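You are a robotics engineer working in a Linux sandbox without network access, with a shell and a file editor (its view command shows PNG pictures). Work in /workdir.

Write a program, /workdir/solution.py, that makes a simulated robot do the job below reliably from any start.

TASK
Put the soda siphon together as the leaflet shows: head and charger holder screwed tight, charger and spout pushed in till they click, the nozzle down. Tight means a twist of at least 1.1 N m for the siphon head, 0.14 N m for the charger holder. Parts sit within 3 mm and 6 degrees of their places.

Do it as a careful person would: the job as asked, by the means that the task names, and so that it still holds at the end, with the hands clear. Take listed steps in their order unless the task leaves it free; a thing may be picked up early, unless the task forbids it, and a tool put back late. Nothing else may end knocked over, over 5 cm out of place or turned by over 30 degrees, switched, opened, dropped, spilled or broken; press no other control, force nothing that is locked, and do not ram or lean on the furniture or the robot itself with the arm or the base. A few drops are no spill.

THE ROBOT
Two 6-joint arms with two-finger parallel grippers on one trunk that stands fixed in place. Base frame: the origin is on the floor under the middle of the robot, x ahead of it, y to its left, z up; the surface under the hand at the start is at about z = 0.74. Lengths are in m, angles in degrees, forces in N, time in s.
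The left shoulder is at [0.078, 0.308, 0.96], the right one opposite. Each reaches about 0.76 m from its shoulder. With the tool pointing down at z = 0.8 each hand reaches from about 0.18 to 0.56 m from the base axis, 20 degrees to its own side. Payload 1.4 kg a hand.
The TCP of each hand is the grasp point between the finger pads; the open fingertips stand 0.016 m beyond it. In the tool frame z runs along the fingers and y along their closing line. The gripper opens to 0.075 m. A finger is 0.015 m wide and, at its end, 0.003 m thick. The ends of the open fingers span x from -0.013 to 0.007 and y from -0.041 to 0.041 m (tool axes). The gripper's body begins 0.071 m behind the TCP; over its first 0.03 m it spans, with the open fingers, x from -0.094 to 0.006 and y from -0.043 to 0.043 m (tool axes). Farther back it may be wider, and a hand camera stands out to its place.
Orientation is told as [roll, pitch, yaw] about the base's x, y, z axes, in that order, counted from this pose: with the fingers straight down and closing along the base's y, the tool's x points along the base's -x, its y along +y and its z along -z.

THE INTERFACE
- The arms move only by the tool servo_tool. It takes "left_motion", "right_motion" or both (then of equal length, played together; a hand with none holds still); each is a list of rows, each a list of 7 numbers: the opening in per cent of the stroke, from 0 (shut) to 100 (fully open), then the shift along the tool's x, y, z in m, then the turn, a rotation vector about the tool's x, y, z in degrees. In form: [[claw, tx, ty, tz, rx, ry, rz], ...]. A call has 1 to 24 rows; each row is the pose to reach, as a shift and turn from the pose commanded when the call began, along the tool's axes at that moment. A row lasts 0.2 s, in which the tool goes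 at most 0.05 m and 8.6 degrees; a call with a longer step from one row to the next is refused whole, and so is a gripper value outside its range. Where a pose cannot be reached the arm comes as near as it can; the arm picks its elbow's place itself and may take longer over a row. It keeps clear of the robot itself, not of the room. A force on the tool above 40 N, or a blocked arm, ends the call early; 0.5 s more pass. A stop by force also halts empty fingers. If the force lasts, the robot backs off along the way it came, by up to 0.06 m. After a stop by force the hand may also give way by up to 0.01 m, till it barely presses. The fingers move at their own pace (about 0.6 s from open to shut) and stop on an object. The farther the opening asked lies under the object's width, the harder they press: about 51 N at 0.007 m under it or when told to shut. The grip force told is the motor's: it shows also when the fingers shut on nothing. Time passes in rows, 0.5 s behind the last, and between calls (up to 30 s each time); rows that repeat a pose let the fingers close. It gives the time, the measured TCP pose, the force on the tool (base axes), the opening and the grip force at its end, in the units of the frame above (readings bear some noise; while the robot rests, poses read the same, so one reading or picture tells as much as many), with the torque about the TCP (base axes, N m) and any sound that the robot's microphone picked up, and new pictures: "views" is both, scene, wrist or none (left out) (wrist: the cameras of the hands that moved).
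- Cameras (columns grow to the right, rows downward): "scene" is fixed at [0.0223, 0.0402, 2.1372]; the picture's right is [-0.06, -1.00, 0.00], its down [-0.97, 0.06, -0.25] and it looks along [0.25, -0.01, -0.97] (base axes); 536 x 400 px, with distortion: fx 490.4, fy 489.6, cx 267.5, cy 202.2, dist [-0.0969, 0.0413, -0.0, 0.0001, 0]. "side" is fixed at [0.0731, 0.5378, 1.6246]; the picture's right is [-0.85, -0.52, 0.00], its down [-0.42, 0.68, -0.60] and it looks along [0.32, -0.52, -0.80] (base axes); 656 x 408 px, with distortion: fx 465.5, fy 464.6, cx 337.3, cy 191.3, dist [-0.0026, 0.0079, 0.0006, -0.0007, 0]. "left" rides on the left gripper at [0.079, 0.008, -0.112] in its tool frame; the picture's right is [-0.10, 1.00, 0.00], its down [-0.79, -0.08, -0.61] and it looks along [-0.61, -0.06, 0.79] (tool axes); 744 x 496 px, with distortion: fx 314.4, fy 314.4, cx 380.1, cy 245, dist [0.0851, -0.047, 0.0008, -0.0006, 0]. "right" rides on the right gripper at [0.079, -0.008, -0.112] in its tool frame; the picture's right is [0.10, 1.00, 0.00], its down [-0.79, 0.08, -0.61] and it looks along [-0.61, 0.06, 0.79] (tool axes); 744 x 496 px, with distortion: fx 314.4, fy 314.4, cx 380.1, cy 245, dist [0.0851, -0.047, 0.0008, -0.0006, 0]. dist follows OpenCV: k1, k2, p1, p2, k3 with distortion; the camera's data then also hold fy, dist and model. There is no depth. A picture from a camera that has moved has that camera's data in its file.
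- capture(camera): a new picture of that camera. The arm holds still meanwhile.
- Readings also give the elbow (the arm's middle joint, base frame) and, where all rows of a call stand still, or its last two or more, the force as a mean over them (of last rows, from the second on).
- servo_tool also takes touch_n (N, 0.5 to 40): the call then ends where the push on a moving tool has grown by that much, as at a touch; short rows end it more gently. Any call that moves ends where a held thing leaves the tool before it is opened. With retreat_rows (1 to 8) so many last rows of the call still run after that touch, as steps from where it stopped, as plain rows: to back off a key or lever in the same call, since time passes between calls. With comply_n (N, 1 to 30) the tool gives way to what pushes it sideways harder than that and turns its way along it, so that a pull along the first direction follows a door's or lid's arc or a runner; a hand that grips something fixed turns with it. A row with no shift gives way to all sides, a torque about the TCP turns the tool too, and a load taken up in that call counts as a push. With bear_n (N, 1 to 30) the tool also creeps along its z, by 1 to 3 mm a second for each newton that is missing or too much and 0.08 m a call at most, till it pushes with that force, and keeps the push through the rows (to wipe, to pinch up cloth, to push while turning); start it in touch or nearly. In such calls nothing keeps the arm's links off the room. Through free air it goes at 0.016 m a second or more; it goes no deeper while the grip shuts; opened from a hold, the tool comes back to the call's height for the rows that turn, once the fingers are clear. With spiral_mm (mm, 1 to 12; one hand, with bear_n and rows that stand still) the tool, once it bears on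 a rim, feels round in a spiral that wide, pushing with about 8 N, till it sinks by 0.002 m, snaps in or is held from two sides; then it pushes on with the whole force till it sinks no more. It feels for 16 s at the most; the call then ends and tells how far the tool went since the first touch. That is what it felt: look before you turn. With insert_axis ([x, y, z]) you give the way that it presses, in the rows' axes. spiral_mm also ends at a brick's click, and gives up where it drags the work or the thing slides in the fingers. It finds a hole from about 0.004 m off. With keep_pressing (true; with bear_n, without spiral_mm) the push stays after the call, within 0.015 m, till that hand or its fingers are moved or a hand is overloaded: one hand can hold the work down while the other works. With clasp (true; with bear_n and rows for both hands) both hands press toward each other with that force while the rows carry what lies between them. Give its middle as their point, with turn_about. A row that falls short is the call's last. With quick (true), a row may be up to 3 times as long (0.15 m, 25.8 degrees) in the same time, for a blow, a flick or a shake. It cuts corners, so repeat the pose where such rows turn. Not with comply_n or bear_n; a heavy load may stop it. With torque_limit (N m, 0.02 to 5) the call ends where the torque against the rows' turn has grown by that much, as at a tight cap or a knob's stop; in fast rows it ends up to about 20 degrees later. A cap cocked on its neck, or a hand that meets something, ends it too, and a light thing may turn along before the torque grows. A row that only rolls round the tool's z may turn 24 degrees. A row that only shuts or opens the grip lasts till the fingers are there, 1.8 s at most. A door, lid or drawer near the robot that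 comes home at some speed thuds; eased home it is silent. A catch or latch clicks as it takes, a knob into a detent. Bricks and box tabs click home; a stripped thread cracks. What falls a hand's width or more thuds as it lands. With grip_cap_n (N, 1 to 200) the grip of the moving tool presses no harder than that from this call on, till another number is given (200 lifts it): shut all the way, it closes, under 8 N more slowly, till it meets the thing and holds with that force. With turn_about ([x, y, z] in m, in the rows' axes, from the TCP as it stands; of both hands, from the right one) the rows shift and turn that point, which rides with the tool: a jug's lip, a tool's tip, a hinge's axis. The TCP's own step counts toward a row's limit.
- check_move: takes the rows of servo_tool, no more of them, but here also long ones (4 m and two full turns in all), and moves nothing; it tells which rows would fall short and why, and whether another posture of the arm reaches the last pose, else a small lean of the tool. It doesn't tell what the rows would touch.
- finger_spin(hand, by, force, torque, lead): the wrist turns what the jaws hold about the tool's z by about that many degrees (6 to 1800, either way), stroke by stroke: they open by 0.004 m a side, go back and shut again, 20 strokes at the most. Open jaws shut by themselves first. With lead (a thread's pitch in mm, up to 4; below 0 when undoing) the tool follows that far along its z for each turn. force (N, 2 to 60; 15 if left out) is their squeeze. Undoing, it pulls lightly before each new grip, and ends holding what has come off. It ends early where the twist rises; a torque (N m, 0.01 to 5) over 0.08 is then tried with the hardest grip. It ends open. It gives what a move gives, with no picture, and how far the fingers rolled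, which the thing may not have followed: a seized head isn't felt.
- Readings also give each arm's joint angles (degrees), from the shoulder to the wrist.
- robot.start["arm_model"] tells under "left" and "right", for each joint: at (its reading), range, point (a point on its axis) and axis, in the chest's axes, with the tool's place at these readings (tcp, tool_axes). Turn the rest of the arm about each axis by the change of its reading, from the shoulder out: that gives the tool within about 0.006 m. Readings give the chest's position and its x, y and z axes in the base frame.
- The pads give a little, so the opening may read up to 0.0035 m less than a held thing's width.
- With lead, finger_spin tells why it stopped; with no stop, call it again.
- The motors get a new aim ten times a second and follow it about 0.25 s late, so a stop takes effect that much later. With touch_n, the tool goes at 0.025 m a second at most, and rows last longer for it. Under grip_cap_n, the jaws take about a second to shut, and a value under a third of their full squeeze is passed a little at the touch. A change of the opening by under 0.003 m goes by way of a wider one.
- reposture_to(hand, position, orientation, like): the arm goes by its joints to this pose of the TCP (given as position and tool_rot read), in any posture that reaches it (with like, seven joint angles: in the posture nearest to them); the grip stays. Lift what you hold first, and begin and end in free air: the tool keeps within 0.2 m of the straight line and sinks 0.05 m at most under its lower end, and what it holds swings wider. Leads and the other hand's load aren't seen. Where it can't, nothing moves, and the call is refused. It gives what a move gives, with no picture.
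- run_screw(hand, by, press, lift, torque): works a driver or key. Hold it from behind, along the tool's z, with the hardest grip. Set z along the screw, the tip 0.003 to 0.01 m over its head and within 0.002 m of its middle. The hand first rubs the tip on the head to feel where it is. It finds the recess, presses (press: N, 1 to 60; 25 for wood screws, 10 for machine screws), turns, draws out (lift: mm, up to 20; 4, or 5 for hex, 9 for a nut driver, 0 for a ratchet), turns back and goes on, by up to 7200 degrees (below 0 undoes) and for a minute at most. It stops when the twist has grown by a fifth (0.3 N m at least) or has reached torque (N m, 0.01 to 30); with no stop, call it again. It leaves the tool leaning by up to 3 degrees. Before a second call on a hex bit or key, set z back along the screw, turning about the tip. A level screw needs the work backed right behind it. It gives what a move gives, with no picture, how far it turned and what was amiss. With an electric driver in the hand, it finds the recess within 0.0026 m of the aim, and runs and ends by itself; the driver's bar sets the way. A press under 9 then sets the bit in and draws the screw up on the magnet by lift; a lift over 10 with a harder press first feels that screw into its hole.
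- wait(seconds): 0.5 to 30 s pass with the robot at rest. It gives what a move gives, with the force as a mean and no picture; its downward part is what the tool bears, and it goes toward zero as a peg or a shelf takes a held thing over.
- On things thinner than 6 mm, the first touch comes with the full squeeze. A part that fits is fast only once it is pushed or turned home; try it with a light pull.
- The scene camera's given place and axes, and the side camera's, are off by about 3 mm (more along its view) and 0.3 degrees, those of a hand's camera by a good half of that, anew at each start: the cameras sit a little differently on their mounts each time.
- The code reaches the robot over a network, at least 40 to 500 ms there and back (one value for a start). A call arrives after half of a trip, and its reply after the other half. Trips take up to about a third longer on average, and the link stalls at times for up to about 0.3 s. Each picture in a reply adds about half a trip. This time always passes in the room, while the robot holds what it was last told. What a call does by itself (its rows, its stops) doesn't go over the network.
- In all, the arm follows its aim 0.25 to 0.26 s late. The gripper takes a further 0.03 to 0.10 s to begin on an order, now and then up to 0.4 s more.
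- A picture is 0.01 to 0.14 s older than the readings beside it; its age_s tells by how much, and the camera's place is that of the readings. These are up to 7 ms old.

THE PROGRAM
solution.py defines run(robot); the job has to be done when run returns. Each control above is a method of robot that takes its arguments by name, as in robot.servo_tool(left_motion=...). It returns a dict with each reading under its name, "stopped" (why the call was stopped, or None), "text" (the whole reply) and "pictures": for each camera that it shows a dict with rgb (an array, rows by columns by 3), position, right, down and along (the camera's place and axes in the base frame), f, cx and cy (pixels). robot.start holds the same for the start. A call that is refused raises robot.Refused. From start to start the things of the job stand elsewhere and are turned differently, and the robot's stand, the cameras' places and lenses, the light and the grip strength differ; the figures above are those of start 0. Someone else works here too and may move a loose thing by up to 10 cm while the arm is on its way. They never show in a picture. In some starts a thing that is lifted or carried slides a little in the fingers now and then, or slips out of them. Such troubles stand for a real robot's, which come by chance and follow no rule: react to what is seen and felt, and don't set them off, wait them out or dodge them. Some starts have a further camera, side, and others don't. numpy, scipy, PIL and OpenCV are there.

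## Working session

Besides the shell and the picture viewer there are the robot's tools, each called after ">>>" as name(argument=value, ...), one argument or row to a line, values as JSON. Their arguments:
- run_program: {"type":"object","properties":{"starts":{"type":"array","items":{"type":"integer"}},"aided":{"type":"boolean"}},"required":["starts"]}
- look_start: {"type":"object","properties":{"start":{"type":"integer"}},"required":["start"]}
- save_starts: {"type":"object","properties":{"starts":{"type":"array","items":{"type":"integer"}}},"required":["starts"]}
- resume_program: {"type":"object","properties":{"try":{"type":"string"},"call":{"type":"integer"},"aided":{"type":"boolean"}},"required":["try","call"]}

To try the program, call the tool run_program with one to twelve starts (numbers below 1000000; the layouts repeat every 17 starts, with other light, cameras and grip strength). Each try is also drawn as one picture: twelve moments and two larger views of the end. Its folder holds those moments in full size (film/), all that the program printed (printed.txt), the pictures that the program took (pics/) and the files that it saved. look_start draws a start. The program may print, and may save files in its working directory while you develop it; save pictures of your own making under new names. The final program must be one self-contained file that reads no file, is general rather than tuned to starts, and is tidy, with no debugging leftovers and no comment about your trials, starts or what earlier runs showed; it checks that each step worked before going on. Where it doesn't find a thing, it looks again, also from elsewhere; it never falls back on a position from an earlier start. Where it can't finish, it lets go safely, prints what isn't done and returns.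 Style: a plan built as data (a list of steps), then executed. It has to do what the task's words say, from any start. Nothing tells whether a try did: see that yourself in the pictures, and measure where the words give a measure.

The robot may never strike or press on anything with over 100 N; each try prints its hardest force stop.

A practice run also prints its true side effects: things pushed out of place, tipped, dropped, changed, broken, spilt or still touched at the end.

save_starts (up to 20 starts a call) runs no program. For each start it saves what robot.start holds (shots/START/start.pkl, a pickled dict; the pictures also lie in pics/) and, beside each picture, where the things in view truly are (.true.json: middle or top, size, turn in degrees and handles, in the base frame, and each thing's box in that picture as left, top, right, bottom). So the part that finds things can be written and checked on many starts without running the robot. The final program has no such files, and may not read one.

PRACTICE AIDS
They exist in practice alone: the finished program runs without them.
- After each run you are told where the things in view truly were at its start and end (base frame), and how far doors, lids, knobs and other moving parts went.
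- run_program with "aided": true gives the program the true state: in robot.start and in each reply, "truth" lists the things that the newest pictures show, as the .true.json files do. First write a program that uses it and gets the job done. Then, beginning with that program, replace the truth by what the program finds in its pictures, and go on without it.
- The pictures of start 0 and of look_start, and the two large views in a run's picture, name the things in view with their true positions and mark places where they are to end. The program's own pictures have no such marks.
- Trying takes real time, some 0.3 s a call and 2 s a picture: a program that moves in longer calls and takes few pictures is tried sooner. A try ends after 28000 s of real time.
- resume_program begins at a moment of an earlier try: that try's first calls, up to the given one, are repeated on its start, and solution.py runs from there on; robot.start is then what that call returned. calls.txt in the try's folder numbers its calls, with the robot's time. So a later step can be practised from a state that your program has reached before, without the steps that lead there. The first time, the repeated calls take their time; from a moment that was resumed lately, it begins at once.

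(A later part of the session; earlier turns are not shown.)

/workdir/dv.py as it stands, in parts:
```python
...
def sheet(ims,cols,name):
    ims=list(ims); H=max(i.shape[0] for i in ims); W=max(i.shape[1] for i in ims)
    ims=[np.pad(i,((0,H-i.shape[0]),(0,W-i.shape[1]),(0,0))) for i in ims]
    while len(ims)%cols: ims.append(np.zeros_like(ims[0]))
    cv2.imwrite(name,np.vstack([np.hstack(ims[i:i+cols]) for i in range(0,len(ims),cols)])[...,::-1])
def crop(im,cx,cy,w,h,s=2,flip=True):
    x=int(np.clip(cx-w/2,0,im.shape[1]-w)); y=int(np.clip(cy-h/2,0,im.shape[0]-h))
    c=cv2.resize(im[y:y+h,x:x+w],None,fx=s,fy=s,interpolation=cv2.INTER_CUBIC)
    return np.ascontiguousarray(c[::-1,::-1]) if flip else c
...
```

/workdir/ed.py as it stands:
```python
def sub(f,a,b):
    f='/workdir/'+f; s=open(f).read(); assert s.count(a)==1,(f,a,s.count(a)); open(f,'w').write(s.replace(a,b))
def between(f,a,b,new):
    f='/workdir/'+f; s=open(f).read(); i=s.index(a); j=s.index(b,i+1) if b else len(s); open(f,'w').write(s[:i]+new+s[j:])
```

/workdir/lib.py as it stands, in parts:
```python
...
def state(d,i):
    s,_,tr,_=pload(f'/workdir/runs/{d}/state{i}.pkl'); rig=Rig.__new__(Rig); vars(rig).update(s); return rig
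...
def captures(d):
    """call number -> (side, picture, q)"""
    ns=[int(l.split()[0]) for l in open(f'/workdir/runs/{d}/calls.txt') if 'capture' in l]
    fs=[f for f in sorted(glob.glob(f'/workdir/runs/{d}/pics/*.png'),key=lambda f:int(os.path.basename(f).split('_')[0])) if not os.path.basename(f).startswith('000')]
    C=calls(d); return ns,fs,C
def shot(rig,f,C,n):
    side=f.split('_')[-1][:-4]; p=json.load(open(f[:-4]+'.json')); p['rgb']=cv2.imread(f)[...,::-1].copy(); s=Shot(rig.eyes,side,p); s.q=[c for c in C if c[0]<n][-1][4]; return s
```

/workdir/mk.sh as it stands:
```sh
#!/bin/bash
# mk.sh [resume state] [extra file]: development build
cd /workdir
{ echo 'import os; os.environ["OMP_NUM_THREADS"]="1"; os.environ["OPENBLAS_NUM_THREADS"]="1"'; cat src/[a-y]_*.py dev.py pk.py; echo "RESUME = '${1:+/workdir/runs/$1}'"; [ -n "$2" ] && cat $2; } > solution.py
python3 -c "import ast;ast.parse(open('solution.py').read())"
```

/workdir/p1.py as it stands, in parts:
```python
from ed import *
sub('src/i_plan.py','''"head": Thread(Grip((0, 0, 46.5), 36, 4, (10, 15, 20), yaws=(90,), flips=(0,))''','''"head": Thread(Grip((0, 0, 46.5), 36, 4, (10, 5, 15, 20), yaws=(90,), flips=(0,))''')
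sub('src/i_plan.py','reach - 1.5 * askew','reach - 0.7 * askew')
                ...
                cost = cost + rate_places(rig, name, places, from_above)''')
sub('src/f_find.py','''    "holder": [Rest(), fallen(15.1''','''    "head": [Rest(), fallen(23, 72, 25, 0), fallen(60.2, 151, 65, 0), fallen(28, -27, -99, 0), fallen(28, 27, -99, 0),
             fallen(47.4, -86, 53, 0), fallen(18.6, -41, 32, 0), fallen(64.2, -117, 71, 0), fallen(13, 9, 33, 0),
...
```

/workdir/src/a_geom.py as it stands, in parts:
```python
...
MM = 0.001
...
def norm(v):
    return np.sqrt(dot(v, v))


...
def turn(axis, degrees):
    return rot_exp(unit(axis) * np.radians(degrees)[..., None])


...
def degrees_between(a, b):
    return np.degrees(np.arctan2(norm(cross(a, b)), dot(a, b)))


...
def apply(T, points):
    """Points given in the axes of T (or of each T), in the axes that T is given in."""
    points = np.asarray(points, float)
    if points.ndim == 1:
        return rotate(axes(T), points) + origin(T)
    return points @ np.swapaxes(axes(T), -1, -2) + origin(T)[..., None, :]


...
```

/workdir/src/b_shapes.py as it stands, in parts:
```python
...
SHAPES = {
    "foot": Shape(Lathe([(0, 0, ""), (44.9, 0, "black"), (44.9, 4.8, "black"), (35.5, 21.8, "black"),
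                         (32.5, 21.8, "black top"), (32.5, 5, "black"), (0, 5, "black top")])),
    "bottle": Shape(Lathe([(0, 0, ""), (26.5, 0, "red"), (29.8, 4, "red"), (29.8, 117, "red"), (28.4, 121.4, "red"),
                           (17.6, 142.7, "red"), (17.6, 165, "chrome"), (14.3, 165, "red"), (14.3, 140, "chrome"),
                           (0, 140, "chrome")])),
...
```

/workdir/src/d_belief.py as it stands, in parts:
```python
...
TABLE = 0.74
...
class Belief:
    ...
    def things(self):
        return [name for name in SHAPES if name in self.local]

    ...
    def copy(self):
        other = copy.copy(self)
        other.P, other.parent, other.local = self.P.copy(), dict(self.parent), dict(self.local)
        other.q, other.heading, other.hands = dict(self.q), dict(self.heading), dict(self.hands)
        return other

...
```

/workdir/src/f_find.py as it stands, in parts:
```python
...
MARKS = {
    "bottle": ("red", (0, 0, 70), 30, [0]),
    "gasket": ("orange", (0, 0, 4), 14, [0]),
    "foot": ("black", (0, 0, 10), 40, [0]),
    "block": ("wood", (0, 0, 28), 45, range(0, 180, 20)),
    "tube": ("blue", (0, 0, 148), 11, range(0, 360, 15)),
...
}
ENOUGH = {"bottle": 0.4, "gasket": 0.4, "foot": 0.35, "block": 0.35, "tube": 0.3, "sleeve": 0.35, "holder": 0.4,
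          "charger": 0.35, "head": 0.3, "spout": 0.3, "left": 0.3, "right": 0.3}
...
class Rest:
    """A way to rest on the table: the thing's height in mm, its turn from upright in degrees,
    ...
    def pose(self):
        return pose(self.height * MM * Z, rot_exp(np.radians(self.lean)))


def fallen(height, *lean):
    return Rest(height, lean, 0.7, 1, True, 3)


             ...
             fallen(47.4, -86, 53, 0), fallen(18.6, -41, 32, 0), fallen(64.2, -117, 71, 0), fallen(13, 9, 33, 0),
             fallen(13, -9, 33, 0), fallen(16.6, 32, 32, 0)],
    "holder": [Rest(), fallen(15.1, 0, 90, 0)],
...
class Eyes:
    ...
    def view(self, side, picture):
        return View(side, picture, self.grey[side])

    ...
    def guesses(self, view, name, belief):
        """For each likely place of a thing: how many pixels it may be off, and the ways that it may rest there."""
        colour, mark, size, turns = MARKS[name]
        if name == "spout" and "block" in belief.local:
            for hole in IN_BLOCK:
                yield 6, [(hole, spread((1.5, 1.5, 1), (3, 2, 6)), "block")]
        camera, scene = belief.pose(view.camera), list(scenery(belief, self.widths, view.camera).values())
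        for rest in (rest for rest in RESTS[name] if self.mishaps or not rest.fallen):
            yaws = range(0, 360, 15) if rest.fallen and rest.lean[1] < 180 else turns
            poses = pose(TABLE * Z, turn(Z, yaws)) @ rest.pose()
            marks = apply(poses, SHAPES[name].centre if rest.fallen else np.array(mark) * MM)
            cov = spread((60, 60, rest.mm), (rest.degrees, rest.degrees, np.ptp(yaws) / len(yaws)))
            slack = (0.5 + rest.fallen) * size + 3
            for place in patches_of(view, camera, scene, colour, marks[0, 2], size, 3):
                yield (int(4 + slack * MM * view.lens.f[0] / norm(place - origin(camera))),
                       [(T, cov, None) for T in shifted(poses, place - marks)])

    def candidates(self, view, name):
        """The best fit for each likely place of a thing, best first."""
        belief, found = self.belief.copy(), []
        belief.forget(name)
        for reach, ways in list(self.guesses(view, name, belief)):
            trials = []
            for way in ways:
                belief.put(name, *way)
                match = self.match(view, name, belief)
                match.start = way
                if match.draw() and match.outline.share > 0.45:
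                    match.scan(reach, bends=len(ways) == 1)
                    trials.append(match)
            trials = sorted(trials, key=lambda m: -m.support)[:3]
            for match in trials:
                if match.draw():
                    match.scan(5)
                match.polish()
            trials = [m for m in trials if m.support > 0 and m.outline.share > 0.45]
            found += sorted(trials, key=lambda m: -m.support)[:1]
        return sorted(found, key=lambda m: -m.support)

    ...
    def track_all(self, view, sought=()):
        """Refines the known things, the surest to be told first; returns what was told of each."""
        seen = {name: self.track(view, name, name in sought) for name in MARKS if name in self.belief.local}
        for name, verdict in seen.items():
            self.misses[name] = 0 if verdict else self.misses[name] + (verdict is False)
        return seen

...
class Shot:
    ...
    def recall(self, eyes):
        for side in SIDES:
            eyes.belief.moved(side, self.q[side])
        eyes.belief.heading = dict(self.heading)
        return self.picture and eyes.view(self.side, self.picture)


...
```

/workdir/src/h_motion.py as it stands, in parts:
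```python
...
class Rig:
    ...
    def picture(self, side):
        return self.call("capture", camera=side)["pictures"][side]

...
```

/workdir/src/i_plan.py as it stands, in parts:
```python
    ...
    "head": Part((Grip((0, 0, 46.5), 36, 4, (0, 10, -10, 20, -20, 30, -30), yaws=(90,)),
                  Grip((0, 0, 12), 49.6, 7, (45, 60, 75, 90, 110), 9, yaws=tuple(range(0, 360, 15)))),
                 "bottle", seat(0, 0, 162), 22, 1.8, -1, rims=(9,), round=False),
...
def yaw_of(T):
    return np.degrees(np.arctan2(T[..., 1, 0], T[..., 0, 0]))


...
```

```bash
cd /workdir; cat > p2.py <<'EOF'
from ed import *
sub('src/f_find.py','''            yaws = range(0, 360, 15) if rest.fallen and rest.lean[1] < 180 else turns
            poses = pose(TABLE * Z, turn(Z, yaws)) @ rest.pose()
            marks = apply(poses, SHAPES[name].centre if rest.fallen else np.array(mark) * MM)
''','''            colour, mark, size, turns = (FALLEN_MARKS if rest.fallen and name in FALLEN_MARKS else MARKS)[name]
            yaws = range(0, 360, 15) if rest.fallen and rest.lean[1] < 180 else turns
            poses = pose(TABLE * Z, turn(Z, yaws)) @ rest.pose()
            marks = apply(poses, np.array(mark) * MM)
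''')
sub('src/f_find.py','''        colour, mark, size, turns = MARKS[name]
        if name == "spout"''','''        if name == "spout"''')
sub('src/f_find.py','''ENOUGH = {''','''FALLEN_MARKS = {"sleeve": ("white top", (0, 0, 28), 17, [0]), "head": ("black", (0, 0, 11), 16, [0])}
ENOUGH = {''')
sub('src/f_find.py','''fallen(16.6, 32, 32, 0)],''','''fallen(16.6, 32, 32, 0), fallen(47.5, 34, -129, 0)],''')
EOF
PYTHONPATH=. python3 p2.py; cat > t46.py <<'EOF'
from lib import *
import sys
d='028_start20'; ns,fs,C=captures(d); rig=state(d,'6_211'); b=rig.belief; rig.widths['right']=0; ims=[]
if sys.argv[1]=='gold': FALLEN_MARKS['head']=MARKS['head']
print(b.things(), rig.eyes.mishaps)
for n,f in zip(ns,fs):
    if n in (214,216,218,225,231):
        v=shot(rig,f,C,n); view=v.recall(rig.eyes); rig.eyes.track_all(view); t=time.time()
        ms=rig.eyes.candidates(view,'head'); print(n,f'{time.time()-t:.0f}s',len(ms))
        for m in ms[:4]:
            T=b.pose(view.camera)@m.pose(); print('   ',f'{m.support:.2f} sh {m.outline.share:.2f} z {norm(m.z):.1f}',apply(T,np.array([19.5,12.8,34])*MM)*1000,f'tilt {degrees_between(T[:3,2],Z):.0f} yaw {yaw_of(T):.0f}')
        m=ms[0]; im=v.picture['rgb'].copy()
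        c=m.outline.uv.mean(0); im=crop(im,*c,150,150,3,False)
        for u in m.outline.uv: cv2.circle(im,tuple(np.round((u-np.round(c)+75+.5)*3).astype(int).tolist()),1,(0,255,0),-1)
        ims.append(im)
sheet(ims,3,f'v{sys.argv[1]}.png')
EOF
python3 t46.py gold > g.txt & python3 t46.py black; wait; cat g.txt
```

```text
['foot', 'bottle', 'sleeve', 'tube', 'gasket', 'spout', 'charger', 'holder', 'block', 'leaflet'] True
214 19s 34
    0.37 sh 1.00 z 1.2 [ 341.94 -306.55  776.21] tilt 77 yaw -39
    0.31 sh 0.59 z 0.6 [331.31 -97.05 768.78] tilt 34 yaw 81
    0.29 sh 0.69 z 0.6 [323.02 -97.84 777.09] tilt 46 yaw 100
    0.29 sh 0.57 z 0.5 [337.16 -97.39 761.9 ] tilt 52 yaw 58
216 20s 23
    0.43 sh 0.51 z 1.0 [ 523.36 -205.13  764.67] tilt 137 yaw -87
    0.39 sh 1.00 z 1.4 [ 342.75 -306.78  776.4 ] tilt 77 yaw -39
    0.38 sh 0.47 z 1.9 [ 523.1  -204.67  764.87] tilt 137 yaw -88
    0.29 sh 0.53 z 0.6 [ 529.14 -168.73  768.49] tilt 164 yaw 129
218 21s 30
    0.40 sh 0.82 z 1.3 [ 342.33 -307.29  775.72] tilt 77 yaw -39
    0.30 sh 0.53 z 0.6 [ 540.63 -202.74  759.55] tilt 101 yaw -99
    0.30 sh 0.72 z 0.3 [ 523.37 -206.06  764.69] tilt 137 yaw -83
    0.29 sh 0.68 z 1.1 [ 329.39 -278.99  776.59] tilt 102 yaw 82
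225 18s 29
    0.50 sh 0.80 z 1.1 [ 343.24 -307.41  775.97] tilt 77 yaw -39
    0.36 sh 0.62 z 0.5 [ 316.41 -306.22  765.16] tilt 137 yaw -56
    0.33 sh 0.48 z 0.5 [ 548.57 -197.33  760.09] tilt 101 yaw -77
    0.32 sh 0.50 z 0.8 [ 302.3  -275.    768.42] tilt 165 yaw 158
231 20s 36
    0.39 sh 1.00 z 2.1 [ 341.5  -308.29  776.  ] tilt 78 yaw -37
    0.24 sh 0.53 z 0.9 [668.78 190.82 759.96] tilt 101 yaw -166
    0.22 sh 0.81 z 0.6 [ 348.71 -352.94  775.4 ] tilt 103 yaw -70
    0.21 sh 0.61 z 0.4 [ 373.11 -331.29  777.35] tilt 45 yaw 10
['foot', 'bottle', 'sleeve', 'tube', 'gasket', 'spout', 'charger', 'holder', 'block', 'leaflet'] True
214 16s 36
    0.37 sh 1.00 z 1.2 [ 341.9  -306.61  776.13] tilt 77 yaw -39
    0.20 sh 1.00 z 0.4 [ 324.23 -291.28  765.  ] tilt 137 yaw -86
    0.18 sh 1.00 z 0.4 [ 345.67 -297.83  760.07] tilt 101 yaw -110
    0.17 sh 1.00 z 0.3 [ 350.28 -293.29  774.02] tilt 0 yaw -75
216 17s 36
    0.39 sh 1.00 z 1.4 [ 342.82 -306.92  776.29] tilt 77 yaw -39
    0.19 sh 1.00 z 1.1 [ 323.53 -292.76  764.52] tilt 138 yaw -101
    0.18 sh 1.00 z 0.7 [ 341.75 -294.86  760.27] tilt 101 yaw -105
    0.17 sh 1.00 z 0.5 [ 327.66 -312.53  780.34] tilt 133 yaw -54
218 16s 32
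    0.42 sh 0.82 z 1.2 [ 342.13 -307.53  775.95] tilt 77 yaw -39
    0.20 sh 0.78 z 1.5 [ 323.2  -290.95  782.9 ] tilt 102 yaw -66
    0.18 sh 0.81 z 0.3 [ 320.02 -311.87  780.16] tilt 133 yaw -70
    0.18 sh 0.73 z 0.6 [ 330.9  -301.58  762.02] tilt 52 yaw -63
225 19s 36
    0.50 sh 0.80 z 1.0 [ 343.3  -307.36  775.99] tilt 77 yaw -39
    0.35 sh 0.63 z 0.4 [ 316.46 -306.28  765.09] tilt 137 yaw -56
    0.27 sh 0.78 z 0.9 [ 335.59 -305.    776.67] tilt 46 yaw -35
    0.26 sh 0.80 z 1.0 [ 336.47 -303.2   760.9 ] tilt 100 yaw -80
231 16s 34
    0.36 sh 1.00 z 1.4 [ 341.49 -308.26  776.04] tilt 77 yaw -37
    0.24 sh 1.00 z 0.8 [ 313.36 -281.23  780.48] tilt 133 yaw -94
    0.22 sh 0.57 z 0.4 [ 241.56 -295.93  780.18] tilt 134 yaw 107
    0.21 sh 0.46 z 0.2 [ 220.21 -295.69  774.05] tilt 0 yaw 100
```

```bash
cd /workdir; cat > p3.py <<'EOF'
from ed import *
sub('src/i_plan.py','(45, 60, 75, 90, 110), 9,','(45, 60, 75, 90, 110, 135), 9,')
sub('src/f_find.py','''        return sorted(found, key=lambda m: -m.support)''','''        return sorted(found, key=lambda m: -m.support * min(m.outline.share + 0.25, 1))''')
EOF
PYTHONPATH=. python3 p3.py; cat t40.py; timeout 550 python3 t40.py 0 head
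```

```text
# fallen parts at random places: can the planner bring them home?
from t17 import *
rng=np.random.default_rng(int(sys.argv[1]))
def trial(s,n,rest):
    rig=fake(s); b=rig.belief; rig.spot,away=choose_spot(b); putat(b,'foot',pose(rig.spot))
    for m in list(PARTS)[1:list(PARTS).index(n)]:
        b.put(m,PARTS[m].seat,spread(1,1),PARTS[m].base)
    p=PARTS[n]; sides=(WORKER,) if p.hold else SIDES
    if p.hold:
        al=(b.pose('bottle')@choose_hold(rig,COLLAR,without=['head'])[1])[:3,2]; y=np.clip(np.degrees(np.arctan2(al[0],-al[1])),-55,-25)
        b.local['head']=b.local['head']@seat(0,0,-8.6,y-yaw_of(b.pose('head'))); dohold(rig,COLLAR)
    while True:
        T=pose((rng.uniform(.22,.5),rng.uniform(-.36,.25),TABLE),turn(Z,rng.uniform(0,360)))@rest.pose()
        if crowding(b,n,T,set(b.things())-{n})>.02: break
    putat(b,n,T); g=b.pose(p.base)@p.seats(); t0=time.time(); line=f'{n} {rest.lean} {T[0,3]*100:.0f},{T[1,3]*100:.0f} '
    for k in range(3):
        c=choose(rig,n,g,p.entry,sides); line+=f'{c.cost:.0f} '
        if c.cost<25: break
        if HELPER in rig.grips: dohold(rig,None); continue
        try: goals=free_place(rig,n,sides)
        except Trouble: line+='NOPLACE '; break
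        c=choose(rig,n,goals); line+=f'mv {c.side}{c.cost:.0f} up{goals[0][2,2]:.0f} '; putat(b,n,goals[0])
    print(line,f'{time.time()-t0:.0f}s',flush=True)
for n in sys.argv[2:]:
    for rest in RESTS[n]:
        if rest.fallen:
            for k in range(5): trial(int(rng.choice([0,5,9,13,8])),n,rest)
head (72, 25, 0) 45,20 14  1s
head (72, 25, 0) 23,9 14  0s
head (72, 25, 0) 40,2 14  0s
head (72, 25, 0) 40,6 14  0s
head (72, 25, 0) 42,-4 14  0s
head (151, 65, 0) 36,18 inf mv left11 up-1 14  94s
head (151, 65, 0) 28,2 inf mv right12 up-1 14  58s
head (151, 65, 0) 45,12 inf mv right11 up-1 14  69s
head (151, 65, 0) 35,13 inf mv right12 up-1 14  73s
head (151, 65, 0) 41,-24 inf mv left11 up-1 14  74s
head (-27, -99, 0) 34,22 13  0s
head (-27, -99, 0) 49,-8 14  0s
head (-27, -99, 0) 37,12 13  0s
head (-27, -99, 0) 43,7 13  0s
head (-27, -99, 0) 42,21 inf mv left32 up-1 14  70s
head (27, -99, 0) 49,-27 26 NOPLACE  80s
head (27, -99, 0) 45,-7 24  0s
head (27, -99, 0) 44,20 15  0s
head (27, -99, 0) 34,21 23  0s
```

```bash
cd /workdir; cat > p4.py <<'EOF'
from ed import *
between('src/f_find.py','''    "head": [Rest(), fallen(23''','''    "holder": [Rest(), fallen''','''    "head": [Rest(), fallen(23, 72, 25, 0), fallen(28, -27, -99, 0)] + [Rest(height, lean, 1, 2, True) for height, *lean in (
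        (60.2, 151, 65, 0), (28, 27, -99, 0), (47.4, -86, 53, 0), (18.6, -41, 32, 0), (64.2, -117, 71, 0),
        (13, 9, 33, 0), (13, -9, 33, 0), (16.6, 32, 32, 0), (47.5, 34, -129, 0))],
''')
EOF
PYTHONPATH=. python3 p4.py; (timeout 400 python3 t17.py 1 6 8 10 > g.txt 2>&1 &  timeout 400 python3 t17.py 3 4 12 14; wait; cat g.txt) | cut -c1-330; ./mk.sh
```

```text
 3 spot 34,-10 mv foot l0.9>34,-10 | bott r-0:0 slee r-10:1 (inf) mv tube r3.0>22,16 tube r-70:3 gask l20:1 head r10:1 H1.3@-120/76 S[190, 220, 230, 100, 130, 160] yaw -33 H0.5@-123/72 spou r-0:2 char r20:1 hold r-45:3 S[200]  7s
 4 spot 36,-2 | bott l10:1 slee l20:1 tube r-60:3 gask r10:1 head r20:1 H0.3@-113/76 S[170, 220, 225, 100, 110, 160] yaw -26 H0.5@-116/72 spou r10:1 char r45:7 hold r30:3 S[145]  4s
12 spot 35,-0 mv foot l0.9>35,-0 | bott l-0:0 slee l20:1 tube r-60:8 gask l-20:1 head r20:1 H0.3@-111/76 S[160, 195, 215, 215, 100, 135] yaw -24 H0.5@-114/72 spou r10:1 char r30:4 hold r30:2 S[145]  3s
14 spot 33,-5 mv slee l0.0>34,15 mv foot l0.9>33,-5 | bott l10:1 slee l20:1 tube r-70:3 gask l20:1 head r10:1 H0.2@-117/76 S[175, 215, 230, 235, 120, 155] yaw -30 H0.5@-120/72 spou r10:1 char r20:1 hold r30:2 S[180]  5s
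 1 spot 28,-6 mv slee r0.0>47,-3 mv foot l0.9>28,-6 | bott l-0:0 slee r-0:1 tube r30:1 gask l10:1 head r10:1 H5.2@-120/76 S[180, 210, 230, 235, 115, 150] yaw -36 H0.5@-126/72 spou r10:1 char r-45:10 hold r20:2 S[230]  10s
 6 spot 34,-1 mv foot l0.9>34,-1 | bott l-0:0 slee r10:1 tube r80:4 gask l10:1 head r20:1 H0.2@-111/76 S[165, 205, 220, 225, 110, 145] yaw -27 H0.5@-117/72 spou r10:1 char r20:1 hold r30:2 S[150]  3s
 8 spot 32,-3 mv foot r0.9>32,-3 | bott l10:1 slee r10:1 tube r80:3 gask r10:1 head r10:1 H0.3@-120/76 S[160, 195, 210, 215, 100, 130] yaw -30 H0.5@-120/72 spou r10:1 char r20:1 hold r30:2 S[165]  3s
10 spot 35,-0 mv foot l0.9>35,-0 | bott l-10:1 slee l20:1 tube r-70:4 gask l10:1 head r20:1 H0.2@-117/76 S[155, 185, 190, 70, 85, 125] yaw -24 H0.5@-114/72 spou r10:1 char r20:1 hold r30:2 S[145]  3s
```

>>> run_program(
  starts=[20,21,35,44],
  aided=true,
)

```text
start 20: the program ran to its end; ended at 910 s after 444 calls; force stops 0; side effects: none; picture: runs/029_start20/film.png
truly, at the start (base frame, m): siphon foot middle [0.407, -0.029, 0.751], turned 5.0 degrees; siphon bottle middle [0.268, 0.033, 0.822], turned 55.0 degrees; neck sleeve middle [0.371, 0.107, 0.768], turned 118.0 degrees; riser tube middle [0.223, -0.098, 0.75], turned -41.0 degrees; head gasket middle [0.342, 0.198, 0.743], turned 116.0 degrees; siphon head middle [0.353, -0.268, 0.774], turned -84.0 degrees; siphon spout middle [0.238, -0.321, 0.778], turned -83.0 degrees; soda charger middle [0.441, -0.341, 0.772], turned 72.0 degrees; charger holder middle [0.441, -0.143, 0.777], turned -25.0 degrees; drying block middle [0.23, -0.272, 0.76], turned -83.0 degrees; leaflet middle [0.594, -0.07, 0.873], turned -90.0 degrees; gold strainer lid middle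 [0.315, 0.43, 0.764], turned -90.0 degrees
truly, at the end (base frame, m): siphon foot middle [0.347, -0.091, 0.751], turned 23.0 degrees; siphon bottle middle [0.347, -0.091, 0.827], turned 83.0 degrees; neck sleeve middle [0.347, -0.09, 0.888], turned -150.0 degrees; riser tube middle [0.347, -0.09, 0.851], turned -134.0 degrees; head gasket middle [0.347, -0.09, 0.924], turned 57.0 degrees; siphon head middle [0.371, -0.09, 0.932], turned -32.0 degrees; siphon spout middle [0.238, -0.321, 0.778], turned -83.0 degrees; soda charger middle [0.441, -0.341, 0.772], turned 72.0 degrees; charger holder middle [0.441, -0.143, 0.777], turned -25.0 degrees; drying block middle [0.23, -0.272, 0.76], turned -83.0 degrees; leaflet middle [0.603, -0.073, 0.873], turned -90.0 degrees; garnish tin middle [0.195, -0.59, 0.752], turned -90.0 degrees; syrup flask middle [0.266, -0.675, 0.751], turned -93.0 degrees; gin flask middle [0.126, -0.674, 0.751], turned -86.0 degrees
#28 the foot is not where it was
#384 there is no place to put the spout down
#396 there is no place to put the spout down
#407 there is no place to put the spout down
#420 there is no place to put the spout down
#431 there is no place to put the spout down
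#444 there is no place to put the spout down
FAILED 9 fit ['spout']

start 21: the program ran to its end; ended at 1431 s after 708 calls; force stops 0; side effects: none; picture: runs/029_start21/film.png
truly, at the start (base frame, m): siphon foot middle [0.364, -0.025, 0.751], turned -167.0 degrees; siphon bottle middle [0.482, 0.119, 0.822], turned 11.0 degrees; neck sleeve middle [0.265, -0.057, 0.768], turned 164.0 degrees; riser tube middle [0.513, -0.473, 0.75], turned -177.0 degrees; head gasket middle [0.276, 0.126, 0.743], turned -23.0 degrees; siphon head middle [0.46, -0.204, 0.774], turned -73.0 degrees; siphon spout middle [0.351, -0.302, 0.778], turned -90.0 degrees; soda charger middle [0.347, -0.11, 0.772], turned 10.0 degrees; charger holder middle [0.232, -0.269, 0.777], turned -88.0 degrees; drying block middle [0.349, -0.252, 0.76], turned -90.0 degrees; leaflet middle [0.644, -0.12, 0.873], turned -90.0 degrees; gold strainer lid middle [0.365, 0.38, 0.764], turned -90.0 degrees; ice block middle [0.26, 0.42, 0.757], turned -96.0 degrees
truly, at the end (base frame, m): siphon foot middle [0.275, -0.044, 0.751], turned 169.0 degrees; siphon bottle middle [0.276, -0.043, 0.827], turned 79.0 degrees; neck sleeve middle [0.276, -0.044, 0.888], turned -112.0 degrees; riser tube middle [0.276, -0.044, 0.851], turned 59.0 degrees; head gasket middle [0.276, -0.044, 0.924], turned -56.0 degrees; siphon head middle [0.3, -0.044, 0.932], turned -36.0 degrees; siphon spout middle [0.248, -0.083, 0.933], turned -36.0 degrees; soda charger middle [0.318, -0.074, 0.977], turned 11.0 degrees; charger holder middle [0.319, -0.074, 0.977], turned -119.0 degrees; drying block middle [0.35, -0.252, 0.76], turned -89.0 degrees; ice block middle [0.26, 0.42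, 0.757], turned -96.0 degrees; ice dish middle [0.26, 0.45, 0.744], turned -90.0 degrees; gold strainer lid middle [0.365, 0.38, 0.764], turned -90.0 degrees; gold shaker tin middle [0.365, 0.485, 0.795], turned -90.0 degrees; garnish tin middle [0.245, -0.64, 0.752], turned -90.0 degrees
#88 the bottle does not sit in its place
#199 the tube does not sit in its place
#518 the right hand cannot reach its goal

start 35: the program ran to its end; ended at 1166 s after 575 calls; force stops 0; side effects: none; picture: runs/029_start35/film.png
truly, at the start (base frame, m): siphon foot middle [0.402, 0.065, 0.751], turned -123.0 degrees; siphon bottle middle [0.341, 0.203, 0.822], turned 44.0 degrees; neck sleeve middle [0.324, -0.047, 0.768], turned 25.0 degrees; riser tube middle [0.366, -0.161, 0.827], turned 62.0 degrees; head gasket middle [0.364, 0.323, 0.743], turned 93.0 degrees; siphon head middle [0.469, -0.163, 0.774], turned 173.0 degrees; siphon spout middle [0.353, -0.231, 0.778], turned -92.0 degrees; soda charger middle [0.375, -0.046, 0.772], turned -41.0 degrees; charger holder middle [0.489, -0.279, 0.777], turned -12.0 degrees; garnish tin middle [0.245, -0.49, 0.752], turned -90.0 degrees; syrup flask middle [0.315, -0.576, 0.751], turned -93.0 degrees; gin flask middle [0.175, -0.574, 0.751], turned -86.0 degrees; blue pizza box inner wall middle [0.245, -0.684, 0.741], turned to 0.0 degrees (shut 90.0, open 0.0); blue pizza box wall top middle [0.245, -0.712, 0.741], turned to -0.0 degrees (shut 90.0, open 0.0); blue pizza box front wall middle [0.245, -0.741, 0.741], turned to -0.0 degrees (shut 90.0, open 0.0); blue pizza box left front ear middle [0.362, -0.741, 0.741], turned to -0.0 degrees (shut 90.0, open 0.0)
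truly, at the end (base frame, m): siphon foot middle [0.258, -0.051, 0.751], turned -168.0 degrees; siphon bottle middle [0.257, -0.052, 0.827], turned -98.0 degrees; neck sleeve middle [0.257, -0.052, 0.888], turned 31.0 degrees; riser tube middle [0.258, -0.052, 0.851], turned -131.0 degrees; head gasket middle [0.257, -0.052, 0.924], turned -174.0 degrees; siphon head middle [0.281, -0.051, 0.932], turned -31.0 degrees; siphon spout middle [0.232, -0.094, 0.933], turned -31.0 degrees; soda charger middle [0.302, -0.079, 0.977], turned -60.0 degrees; charger holder middle [0.302, -0.079, 0.977], turned -16.0 degrees; garnish tin middle [0.245, -0.49, 0.752], turned -90.0 degrees; drying block middle [0.353, -0.181, 0.76], turned -92.0 degrees; gold strainer lid middle [0.365, 0.53, 0.764], turned -90.0 degrees; syrup flask middle [0.315, -0.576, 0.751], turned -93.0 degrees; gin flask middle [0.175, -0.574, 0.751], turned -86.0 degrees; gold shaker tin middle [0.365, 0.635, 0.795], turned -90.0 degrees; gold shaker cap middle [0.46, 0.53, 0.751], turned -90.0 degrees
truly, parts that move: blue pizza box inner wall turns from 90 (shut) to 0 (open) degrees: 0 at the start, 0 to 0 on the way, 0 at the end; blue pizza box wall top turns from 90 (shut) to 0 (open) degrees: -0 at the start, -0 to -0 on the way, -0 at the end; blue pizza box front wall turns from 90 (shut) to 0 (open) degrees: -0 at the start, -0 to -0 on the way, -0 at the end; blue pizza box left front ear turns from 90 (shut) to 0 (open) degrees: -0 at the start, -0 to -0 on the way, -0 at the end
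#150 the gasket is not where it was

start 44: the program ran to its end; ended at 801 s after 322 calls; force stops 0; side effects: siphon sleeve on the floor; picture: runs/029_start44/film.png
truly, at the start (base frame, m): siphon foot middle [0.361, 0.085, 0.751], turned 22.0 degrees; siphon bottle middle [0.492, 0.141, 0.822], turned 92.0 degrees; neck sleeve middle [0.396, 0.19, 0.768], turned -155.0 degrees; riser tube middle [0.495, 0.039, 0.75], turned -43.0 degrees; head gasket middle [0.44, 0.304, 0.743], turned 43.0 degrees; siphon head middle [0.47, -0.118, 0.774], turned -6.0 degrees; siphon spout middle [0.362, -0.187, 0.778], turned -63.0 degrees; soda charger middle [0.443, -0.287, 0.772], turned -155.0 degrees; charger holder middle [0.531, -0.214, 0.777], turned 125.0 degrees; drying block middle [0.337, -0.143, 0.76], turned -63.0 degrees; leaflet middle [0.641, 0.037, 0.873], turned -90.0 degrees; gold strainer lid middle [0.365, 0.53, 0.764], turned -90.0 degrees; garnish tin middle [0.245, -0.49, 0.752], turned -90.0 degrees
truly, at the end (base frame, m): siphon foot middle [0.334, -0.001, 0.751], turned 12.0 degrees; siphon bottle middle [0.243, -0.025, 0.777], turned 93.0 degrees; neck sleeve middle [0.266, -0.194, 0.016], turned 38.0 degrees; riser tube middle [0.043, 0.186, 0.056], turned -66.0 degrees; head gasket middle [0.44, 0.304, 0.743], turned 43.0 degrees; siphon head middle [0.47, -0.118, 0.774], turned -6.0 degrees; siphon spout middle [0.362, -0.187, 0.778], turned -63.0 degrees; soda charger middle [0.443, -0.287, 0.772], turned -155.0 degrees; charger holder middle [0.531, -0.214, 0.777], turned 125.0 degrees; garnish tin middle [0.245, -0.49, 0.752], turned -90.0 degrees; gold strainer lid middle [0.365, 0.53, 0.764],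 turned -90.0 degrees; drying block middle [0.337, -0.143, 0.76], turned -63.0 degrees; gold shaker cap middle [0.46, 0.53, 0.751], turned -90.0 degrees; syrup flask middle [0.315, -0.576, 0.751], turned -93.0 degrees; ice block middle [0.26, 0.57, 0.757], turned -96.0 degrees; gin flask middle [0.175, -0.574, 0.751], turned -86.0 degrees
truly, parts that move: blue pizza box inner wall turns from 90 (shut) to 0 (open) degrees: 0 at the start, 0 to 0 on the way, 0 at the end; blue pizza box wall top turns from 90 (shut) to 0 (open) degrees: -0 at the start, -0 to -0 on the way, -0 at the end
#27 the foot has slipped out of the fingers
#116 the tube has moved
#166 the tube does not sit in its place
#205 the tube is nowhere to be seen
#244 the tube is nowhere to be seen
#283 the tube is nowhere to be seen
#322 the tube is nowhere to be seen
FAILED 4 fit ['tube']
```

```bash
cd /workdir; cat show.sh; sed -n '/^== step 4/,/#17[0-9]/p' runs/029_start44/log.txt | cut -c1-260 | tail -120
```

```text
#!/bin/bash
# show.sh RUN from-pattern [lines]
grep -v "go miss" /workdir/runs/$1/log.txt | awk "/$2/,0" | grep -v '^  File\|^    ~\|^    [a-z_]*(' | grep -v "^ #.*servo.*n[1-4] p.*/[0-9]*  *$" | sed 's/ T\[[^]]*\]//; s/  */ /g' | cut -c1-${4:-175} | head -${3:-70}
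== step 4 fit ['tube'] after call 110 real 245s cpu 44
   TAKE tube left cost 6.0 grip (0, 0, 152.5) tilt 70 up 0.9
 #111 242s servo r n18 p[ 251.9 -347.6  998.5] F[-2.7  1.8 -3.4] T[0.0, -0.07, -0.07] w75.0/0   
 #112 246s servo l n13 p[539.9  81.1 923.7] F[-11.2   4.1  -2.4] T[0.0, -0.06, 0.07] w49.9/0   
 #113 248s servo l n6 p[524.7  86.9 813. ] F[-5.7  2.6  0.6] T[-0.01, 0.08, 0.05] w49.9/0   
 #114 LOOK l tube=True left+0.65/0 bloc+0.85/1 tube+0.26/1 hold+0.75/0
 #115 253s servo l n6 p[518.7  78.7 775.7] F[ 3.  -0.7  0.9] T[-0.04, 0.09, -0.08] w49.9/0   
   go miss [1.5 0.3 0.8] 0.4deg
 #116 LOOK l tube=True left+0.66/1 tube+0.37/3 hold+0.64/2
!! TROUBLE after call 116: the tube has moved < fit take grasp
    foot on None [330.5   2.2 740. ] tilt 0.1 yaw 45 true [0.333, -0.001, 0.751] z[0.74, 0.762] tilt 0 yaw 12.0
    bottle on foot [0.2 0.7 5.3] tilt 0.1 yaw 29 true [0.333, 0.0, 0.827] z[0.745, 0.91] tilt 0 yaw 138.0
    sleeve on bottle [ -0.2  -0.3 115.2] tilt 0.3 yaw -61 true [0.332, -0.001, 0.888] z[0.86, 0.916] tilt 0 yaw 59.0
   TAKE tube left cost 0.1 grip (0, 0, 112) tilt 85 up 1.0
 #117 262s servo l n5 p[508.8  64.6 814.5] F[ 8.8 -5.4 -0.4] T[-0.02, 0.11, -0.04] w27.8/0   
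 #118 LOOK l tube=True left+0.58/1 foot+0.76/1 tube+0.60/1 hold+0.84/1
 #119 266s servo l n6 p[511.9  64.8 780.2] F[-0.1  0.5  2.6] T[-0.05, 0.1, -0.06] w27.8/0   
   go miss [ 4.2 -0.5  8.1] 1.2deg
 #120 LOOK l tube=True left+0.57/1 tube+0.60/1 hold+0.82/2
 #121 269s servo l n5 p[508.3  66.2 763.2] F[-0.2  0.8  2.3] T[-0.05, 0.07, 0.04] w27.8/0   
   go miss [0.8 1.1 2.8] 0.4deg
 #122 271s servo l n3 p[506.4  65.6 760.5] F[-8.7  6.3  0.9] T[-0.1, -0.04, -0.07] w27.8/0   
   go miss [-1.2  0.6  0.2] 0.4deg
 #123 272s servo l n3 p[507.8  64.6 761. ] F[-7.9  6.1  1.5] T[-0.04, 0.09, -0.04] w27.8/0   
   trim True in 2 miss [ 0.3 -0.4  0.7] 0.1deg
 #124 274s servo l n2 p[508.4  64.3 761.1] F[-8.7  6.4  1.9] T[-0.06, 0.01, -0.07] w6.7/50   
 #125 276s servo l n6 p[506.6  66.2 800.9] F[ 0.7 -0.6 -3.1] T[-0.09, 0.0, 0.02] w6.7/50   
   go miss [-1.8  1.9 -5.2] 0.9deg
 #126 LOOK l tube=True left+0.48/1 foot+0.68/1 tube+0.75/1 hold+0.82/1
     tube in hand [-112.     0.8   19.5] ax [57.1 -0.4 -5. ] to seat [79.1 84.  16.3] 85.9deg sd [6.8 6.5 2.1] ERR [ 0.1  1.2 -0.5] tilt 86/86
 #127 280s servo l n9 p[468.2 117.1 794.6] F[ 7.2 -4.9 -2.1] T[-0.06, 0.1, -0.05] w6.7/50   
 #128 LOOK l tube=True left+0.51/1 foot+0.62/1 tube+0.77/0
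     tube in hand [-111.9    0.7   19.4] ax [57.1 -0.3 -5.1] to seat [ 64.6 121.3   9.9] 85.3deg sd [9.7 5.4 2.3] ERR [-0.2  1.5 -0.2] tilt 86/86
 #129 283s servo l n5 p[471.6 114.3 767.8] F[ 0.2 -0.7  2.1] T[0.07, 0.02, -0.07] w6.7/50   
   go miss [ 1.6 -2.6  2.5] 0.4deg
 #130 284s servo l n4 p[471.  116.4 762. ] F[-0.5 -0.8  2.6] T[0.1, 0.0, 0.07] w6.7/50   
   go miss [ 1.  -0.5  1.7] 0.5deg
 #131 286s servo l n2 p[470.9 116.7 761.7] F[-1.6 -0.1  2.4] T[0.01, 0.03, 0.01] w20.7/0   
 #132 288s servo l n6 p[471.2 118.2 802.1] F[ 0.3 -1.2 -2.9] T[0.09, -0.07, 0.09] w20.7/0   
   go miss [0.4 0.6 0.4] 0.1deg
 #133 LOOK l tube=True left+0.60/1 foot+0.67/1 tube+0.63/1
   TAKE tube left cost 2.9 grip (0, 0, 152.5) tilt 60 up 0.9
 #134 292s servo l n8 p[469.9 187.5 813. ] F[ 6.8 -1.4 -1.1] T[0.13, 0.05, 0.1] w49.6/0   
 #135 LOOK l tube=True left+0.61/1 foot+0.61/1 tube+0.73/1 hold+0.80/1 head+0.48/0 spou+0.34/1
 #136 296s servo l n6 p[471.9 167.  775.9] F[-1.2  1.2  2.4] T[0.0, 0.09, -0.01] w49.6/0   
   go miss [ 0.3 -0.   0.5] 0.3deg
 #137 LOOK l tube=True left+0.67/1 foot+0.59/1 tube+0.69/1 head+0.60/1
 #138 298s servo l n4 p[472.7 160.9 765.4] F[0.2 0.6 2.4] T[-0.07, 0.06, -0.05] w49.6/0   
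   go miss [ 1.3 -0.8  0.9] 0.3deg
 #139 300s servo l n3 p[471.3 161.3 764.9] F[0.2 1.  1.9] T[-0.11, -0.03, -0.07] w49.6/0   
   trim True in 1 miss [-0.1 -0.4  0.5] 0.2deg
 #140 302s servo l n2 p[470.8 161.2 764.4] F[-1.8  1.4  2.2] T[-0.13, -0.08, -0.02] w27.2/49   
 #141 304s servo l n6 p[469.9 160.7 808.4] F[-0.3  0.  -3.6] T[-0.08, 0.01, 0.04] w27.2/49   
   go miss [-0.9 -0.5 -1. ] 0.2deg
 #142 LOOK l tube=True left+0.62/1 foot+0.57/2 tube+0.68/2 head+0.52/1
     tube in hand [-133.6   -1.2   88.3] ax [ 49.7   0.4 -28.5] to seat [ 66.9 121.1  18.6] 85.3deg sd [9.7 5.6 1.8] ERR [-0.5 -0.6 -1.4] tilt 85/86
 #143 310s servo l n20 p[ 321.1  -11.9 1203.9] F[ 1.3  1.2 -2.2] T[-0.15, 0.08, -0.05] w27.2/49   
 #144 313s servo l n6 p[ 318.8    5.7 1113.7] F[-0.4 -0.1  1.6] T[0.01, 0.12, -0.01] w27.2/49   
 #145 LOOK l tube=True left+0.52/1 bott+0.75/0 gask+0.65/1 bloc+0.72/1 tube+0.53/2 slee+0.71/1 hold+0.90/1 char+0.61/1 head+0.48/0 spou+0.50/1
     tube in hand [-128.4   -2.1   99.9] ax [ 47.3   0.7 -32.3] to seat [ -5.2  18.  187.3] 5.6deg sd [1.8 2.5 1.3] ERR [ 5.9  2.1 -2.6] tilt 6/1
 #146 319s servo r n17 p[ 347.3 -105.3 1053.4] F[-5.8  0.  -1.6] T[-0.16, -0.08, 0.03] w75.0/0   
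 #147 LOOK r  righ+0.46/1 bott+0.44/0 gask+0.71/1 foot+0.59/0 bloc+0.67/2 tube!0.65/6 slee+0.59/0 spou+0.65/0
     tube in hand [-128.4   -2.1   99.9] ax [ 47.3   0.7 -32.3] to seat [ -6.1  18.8 186.6] 5.7deg sd [1.9 2.5 1.2] ERR [ 6.2  2.  -2.3] tilt 6/2
 #148 322s servo l n8 p[ 318.5   -0.7 1089.2] F[-1.  -0.3  1.9] T[0.11, -0.09, 0.01] w27.2/49   
   go miss [-0.4 -1.4  5.3] 1.3deg
 #149 LOOK l tube=True,bottle=True left+0.49/1 bott+0.48/0 gask+0.64/1 foot+0.84/2 bloc+0.70/1 tube+0.54/1 slee+0.64/1 hold+0.86/1 head+0.48/0 spou+0.48/0
     tube in hand [-128.2   -2.1  100.8] ax [ 47.2   0.7 -32.5] to seat [  3.9   1.8 160.6] 1.3deg sd [0.6 1.8 1. ] ERR [ 7.2  1.3 -3. ] tilt 2/4
 #150 LOOK r bottle=True righ+0.48/1 bott+0.46/0 gask+0.73/0 foot+0.57/1 bloc+0.67/1 tube!0.25/6 slee+0.48/0 spou+0.64/1
     tube in hand [-128.2   -2.1  100.8] ax [ 47.2   0.7 -32.5] to seat [  3.9   1.8 160.6] 1.4deg sd [0.6 1.8 1. ] ERR [ 7.2  1.3 -2.9] tilt 2/4
 #151 329s servo r n6 p[ 349.4  -54.4 1017.5] F[-6.4 -1.2 -1.5] T[0.03, 0.02, 0.01] w75.0/0   
 #152 LOOK r  righ+0.45/0 bott+0.55/1 gask+0.67/1 foot+0.72/1 bloc+0.58/1 tube?0.11/4 slee+0.51/1 char+0.41/0 spou+0.51/0
     tube in hand [-128.2   -2.1  100.8] ax [ 47.2   0.7 -32.5] to seat [  3.2   2.1 159.9] 1.4deg sd [0.7 1.8 1. ] ERR [ 6.2  1.8 -2.7] tilt 1/4
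 #153 331s servo l n3 p[ 318.2   -1.  1086. ] F[-0.8  3.2 -0.8] T[0.01, -0.11, 0.02] w27.2/49   
   go miss [-1.  -1.9  1.7] 0.7deg
 #154 LOOK l tube=True,bottle=True left+0.48/1 bott+0.52/3 gask+0.59/1 foot+0.80/1 tube+0.51/0 slee+0.57/2 hold+0.85/3 head+0.50/2 spou+0.43/1
     tube in hand [-128.    -2.2  101.3] ax [ 47.1   0.7 -32.6] to seat [  2.7   0.3 156.7] 0.6deg sd [0.5 1.5 0.9] ERR [ 6.7  1.8 -2.8] tilt 1/5
 #155 LOOK r bottle=True righ+0.50/0 bott+0.55/1 gask+0.64/1 foot+0.68/0 bloc+0.56/1 tube?0.12/2 slee+0.46/0 char+0.31/1 spou+0.55/1
     tube in hand [-128.    -2.2  101.3] ax [ 47.1   0.7 -32.6] to seat [  2.6   0.2 156.7] 0.6deg sd [0.5 1.5 0.9] ERR [ 6.6  1.9 -2.8] tilt 1/5
 #156 336s servo l n3 p[ 318.9   -0.6 1084.9] F[-0.4  3.4 -0.7] T[0.01, -0.14, -0.02] w27.2/49   
   go miss [-0.  -1.1  1.4] 0.6deg
 #157 337s servo l n3 p[ 319.     0.3 1084.5] F[-0.8  3.7 -1.3] T[0.0, -0.12, -0.01] w27.2/49   
   trim True in 2 miss [ 0.2 -0.7  1. ] 0.3deg
 #158 339s servo l n6 p[ 319.9    1.3 1075.3] F[-1.6 -1.8  5.2] T[0.09, 0.22, -0.02] w27.2/50   
   PUSH tube calls 1 miss [3.6 1.  4. ] to seat [  0.9   3.6 146. ]
 #159 LOOK l tube=True left+0.52/1 bott+0.58/2 gask+0.71/2 foot+0.85/1 tube+0.56/1 slee+0.51/1 hold+0.83/2 head+0.55/1 spou+0.56/1
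     tube in hand [-129.    -2.5  100.4] ax [ 47.4   0.8 -32.2] to seat [ -0.4   3.2 145.9] 0.5deg sd [0.8 2.2 0.9] ERR [ 8.8  2.2 -3.6] tilt 1/5
 #160 LOOK r  righ+0.49/0 bott+0.53/1 gask+0.65/0 foot+0.66/0 bloc+0.58/0 tube!0.09/1 slee+0.39/1 char+0.38/0 spou+0.49/0
     tube in hand [-129.    -2.5  100.4] ax [ 47.4   0.8 -32.2] to seat [ -0.6   2.8 146. ] 0.5deg sd [0.8 2.2 0.9] ERR [ 8.4  2.2 -3.5] tilt 1/5
 #161 348s servo l n24 p[320.4   0.5 982.5] F[-0.8  0.6  3.6] T[0.08, 0.11, -0.03] w27.1/49   
 #162 351s servo l n13 p[319.6   0.8 936. ] F[-0.3 -0.   2.4] T[0.09, -0.04, -0.05] w27.1/49   heard: thud
   PUSH tube calls 2 miss [-2.5 -1.6 -2.9] to seat [ 0.2 -2.9  6.1]
 #163 353s servo l n2 p[319.8   1.1 934.3] F[-0.6 -0.6  2. ] T[0.08, 0.0, 0.04] w42.0/0   heard: thud
 #164 356s servo l n8 p[290.2  -2.3 957.6] F[ 0.9  0.1 -3. ] T[-0.01, 0.12, -0.07] w42.0/0   heard: thud
   go miss [2.2 3.5 0.2] 0.3deg
 #165 LOOK l tube=None left+0.52/0 bott?0.04/0 gask+0.75/2 foot+0.31/1 bloc+0.76/1 tube?0.01/0 slee?0.07/0 hold+0.80/0 char+0.66/0 head+0.52/1 spou+0.51/0
 #166 LOOK r tube=None righ+0.47/0 bott?0.01/0 gask+0.68/0 foot?0.19/0 bloc+0.56/1 tube?0.01/0 slee?0.04/0 char+0.37/0 spou+0.46/0
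!! TROUBLE after call 166: the tube does not sit in its place < fit insert
    foot on None [330.5   1.8 740. ] tilt 0.3 yaw 46 true [0.334, -0.001, 0.751] z[0.74, 0.762] tilt 0 yaw 12.0
    bottle on foot [0.1 0.8 5.3] tilt 0.2 yaw 30 true [0.243, -0.025, 0.777] z[0.717, 0.838] tilt 104 yaw 93.0
    sleeve on bottle [ -0.3  -0.1 115.3] tilt 0.4 yaw -61 true [0.266, -0.194, 0.016] z[-0.011, 0.043] tilt 85 yaw 38.0
 #167 360s servo r n5 p[ 340.5 -122.2  991. ] F[6.1 0.4 0.1] T[0.07, -0.01, -0.05] w75.0/0   
 #168 LOOK r tube=None righ+0.54/0 bott!0.01/0 gask+0.79/0 foot+0.45/1 bloc+0.71/1 tube?0.01/0 slee?0.03/0 head+0.60/1
 #169 364s servo l n9 p[240.4   4.7 948.8] F[ 0.6 -5.5 -0.3] T[-0.01, -0.12, -0.03] w42.0/0   
 #170 LOOK l tube=None left+0.47/0 bott!0.01/0 foot+0.44/1 bloc+0.69/1 tube?0.03/1 slee?0.08/0 hold+0.85/1 char+0.67/1 head+0.58/0 spou+0.38/0
```

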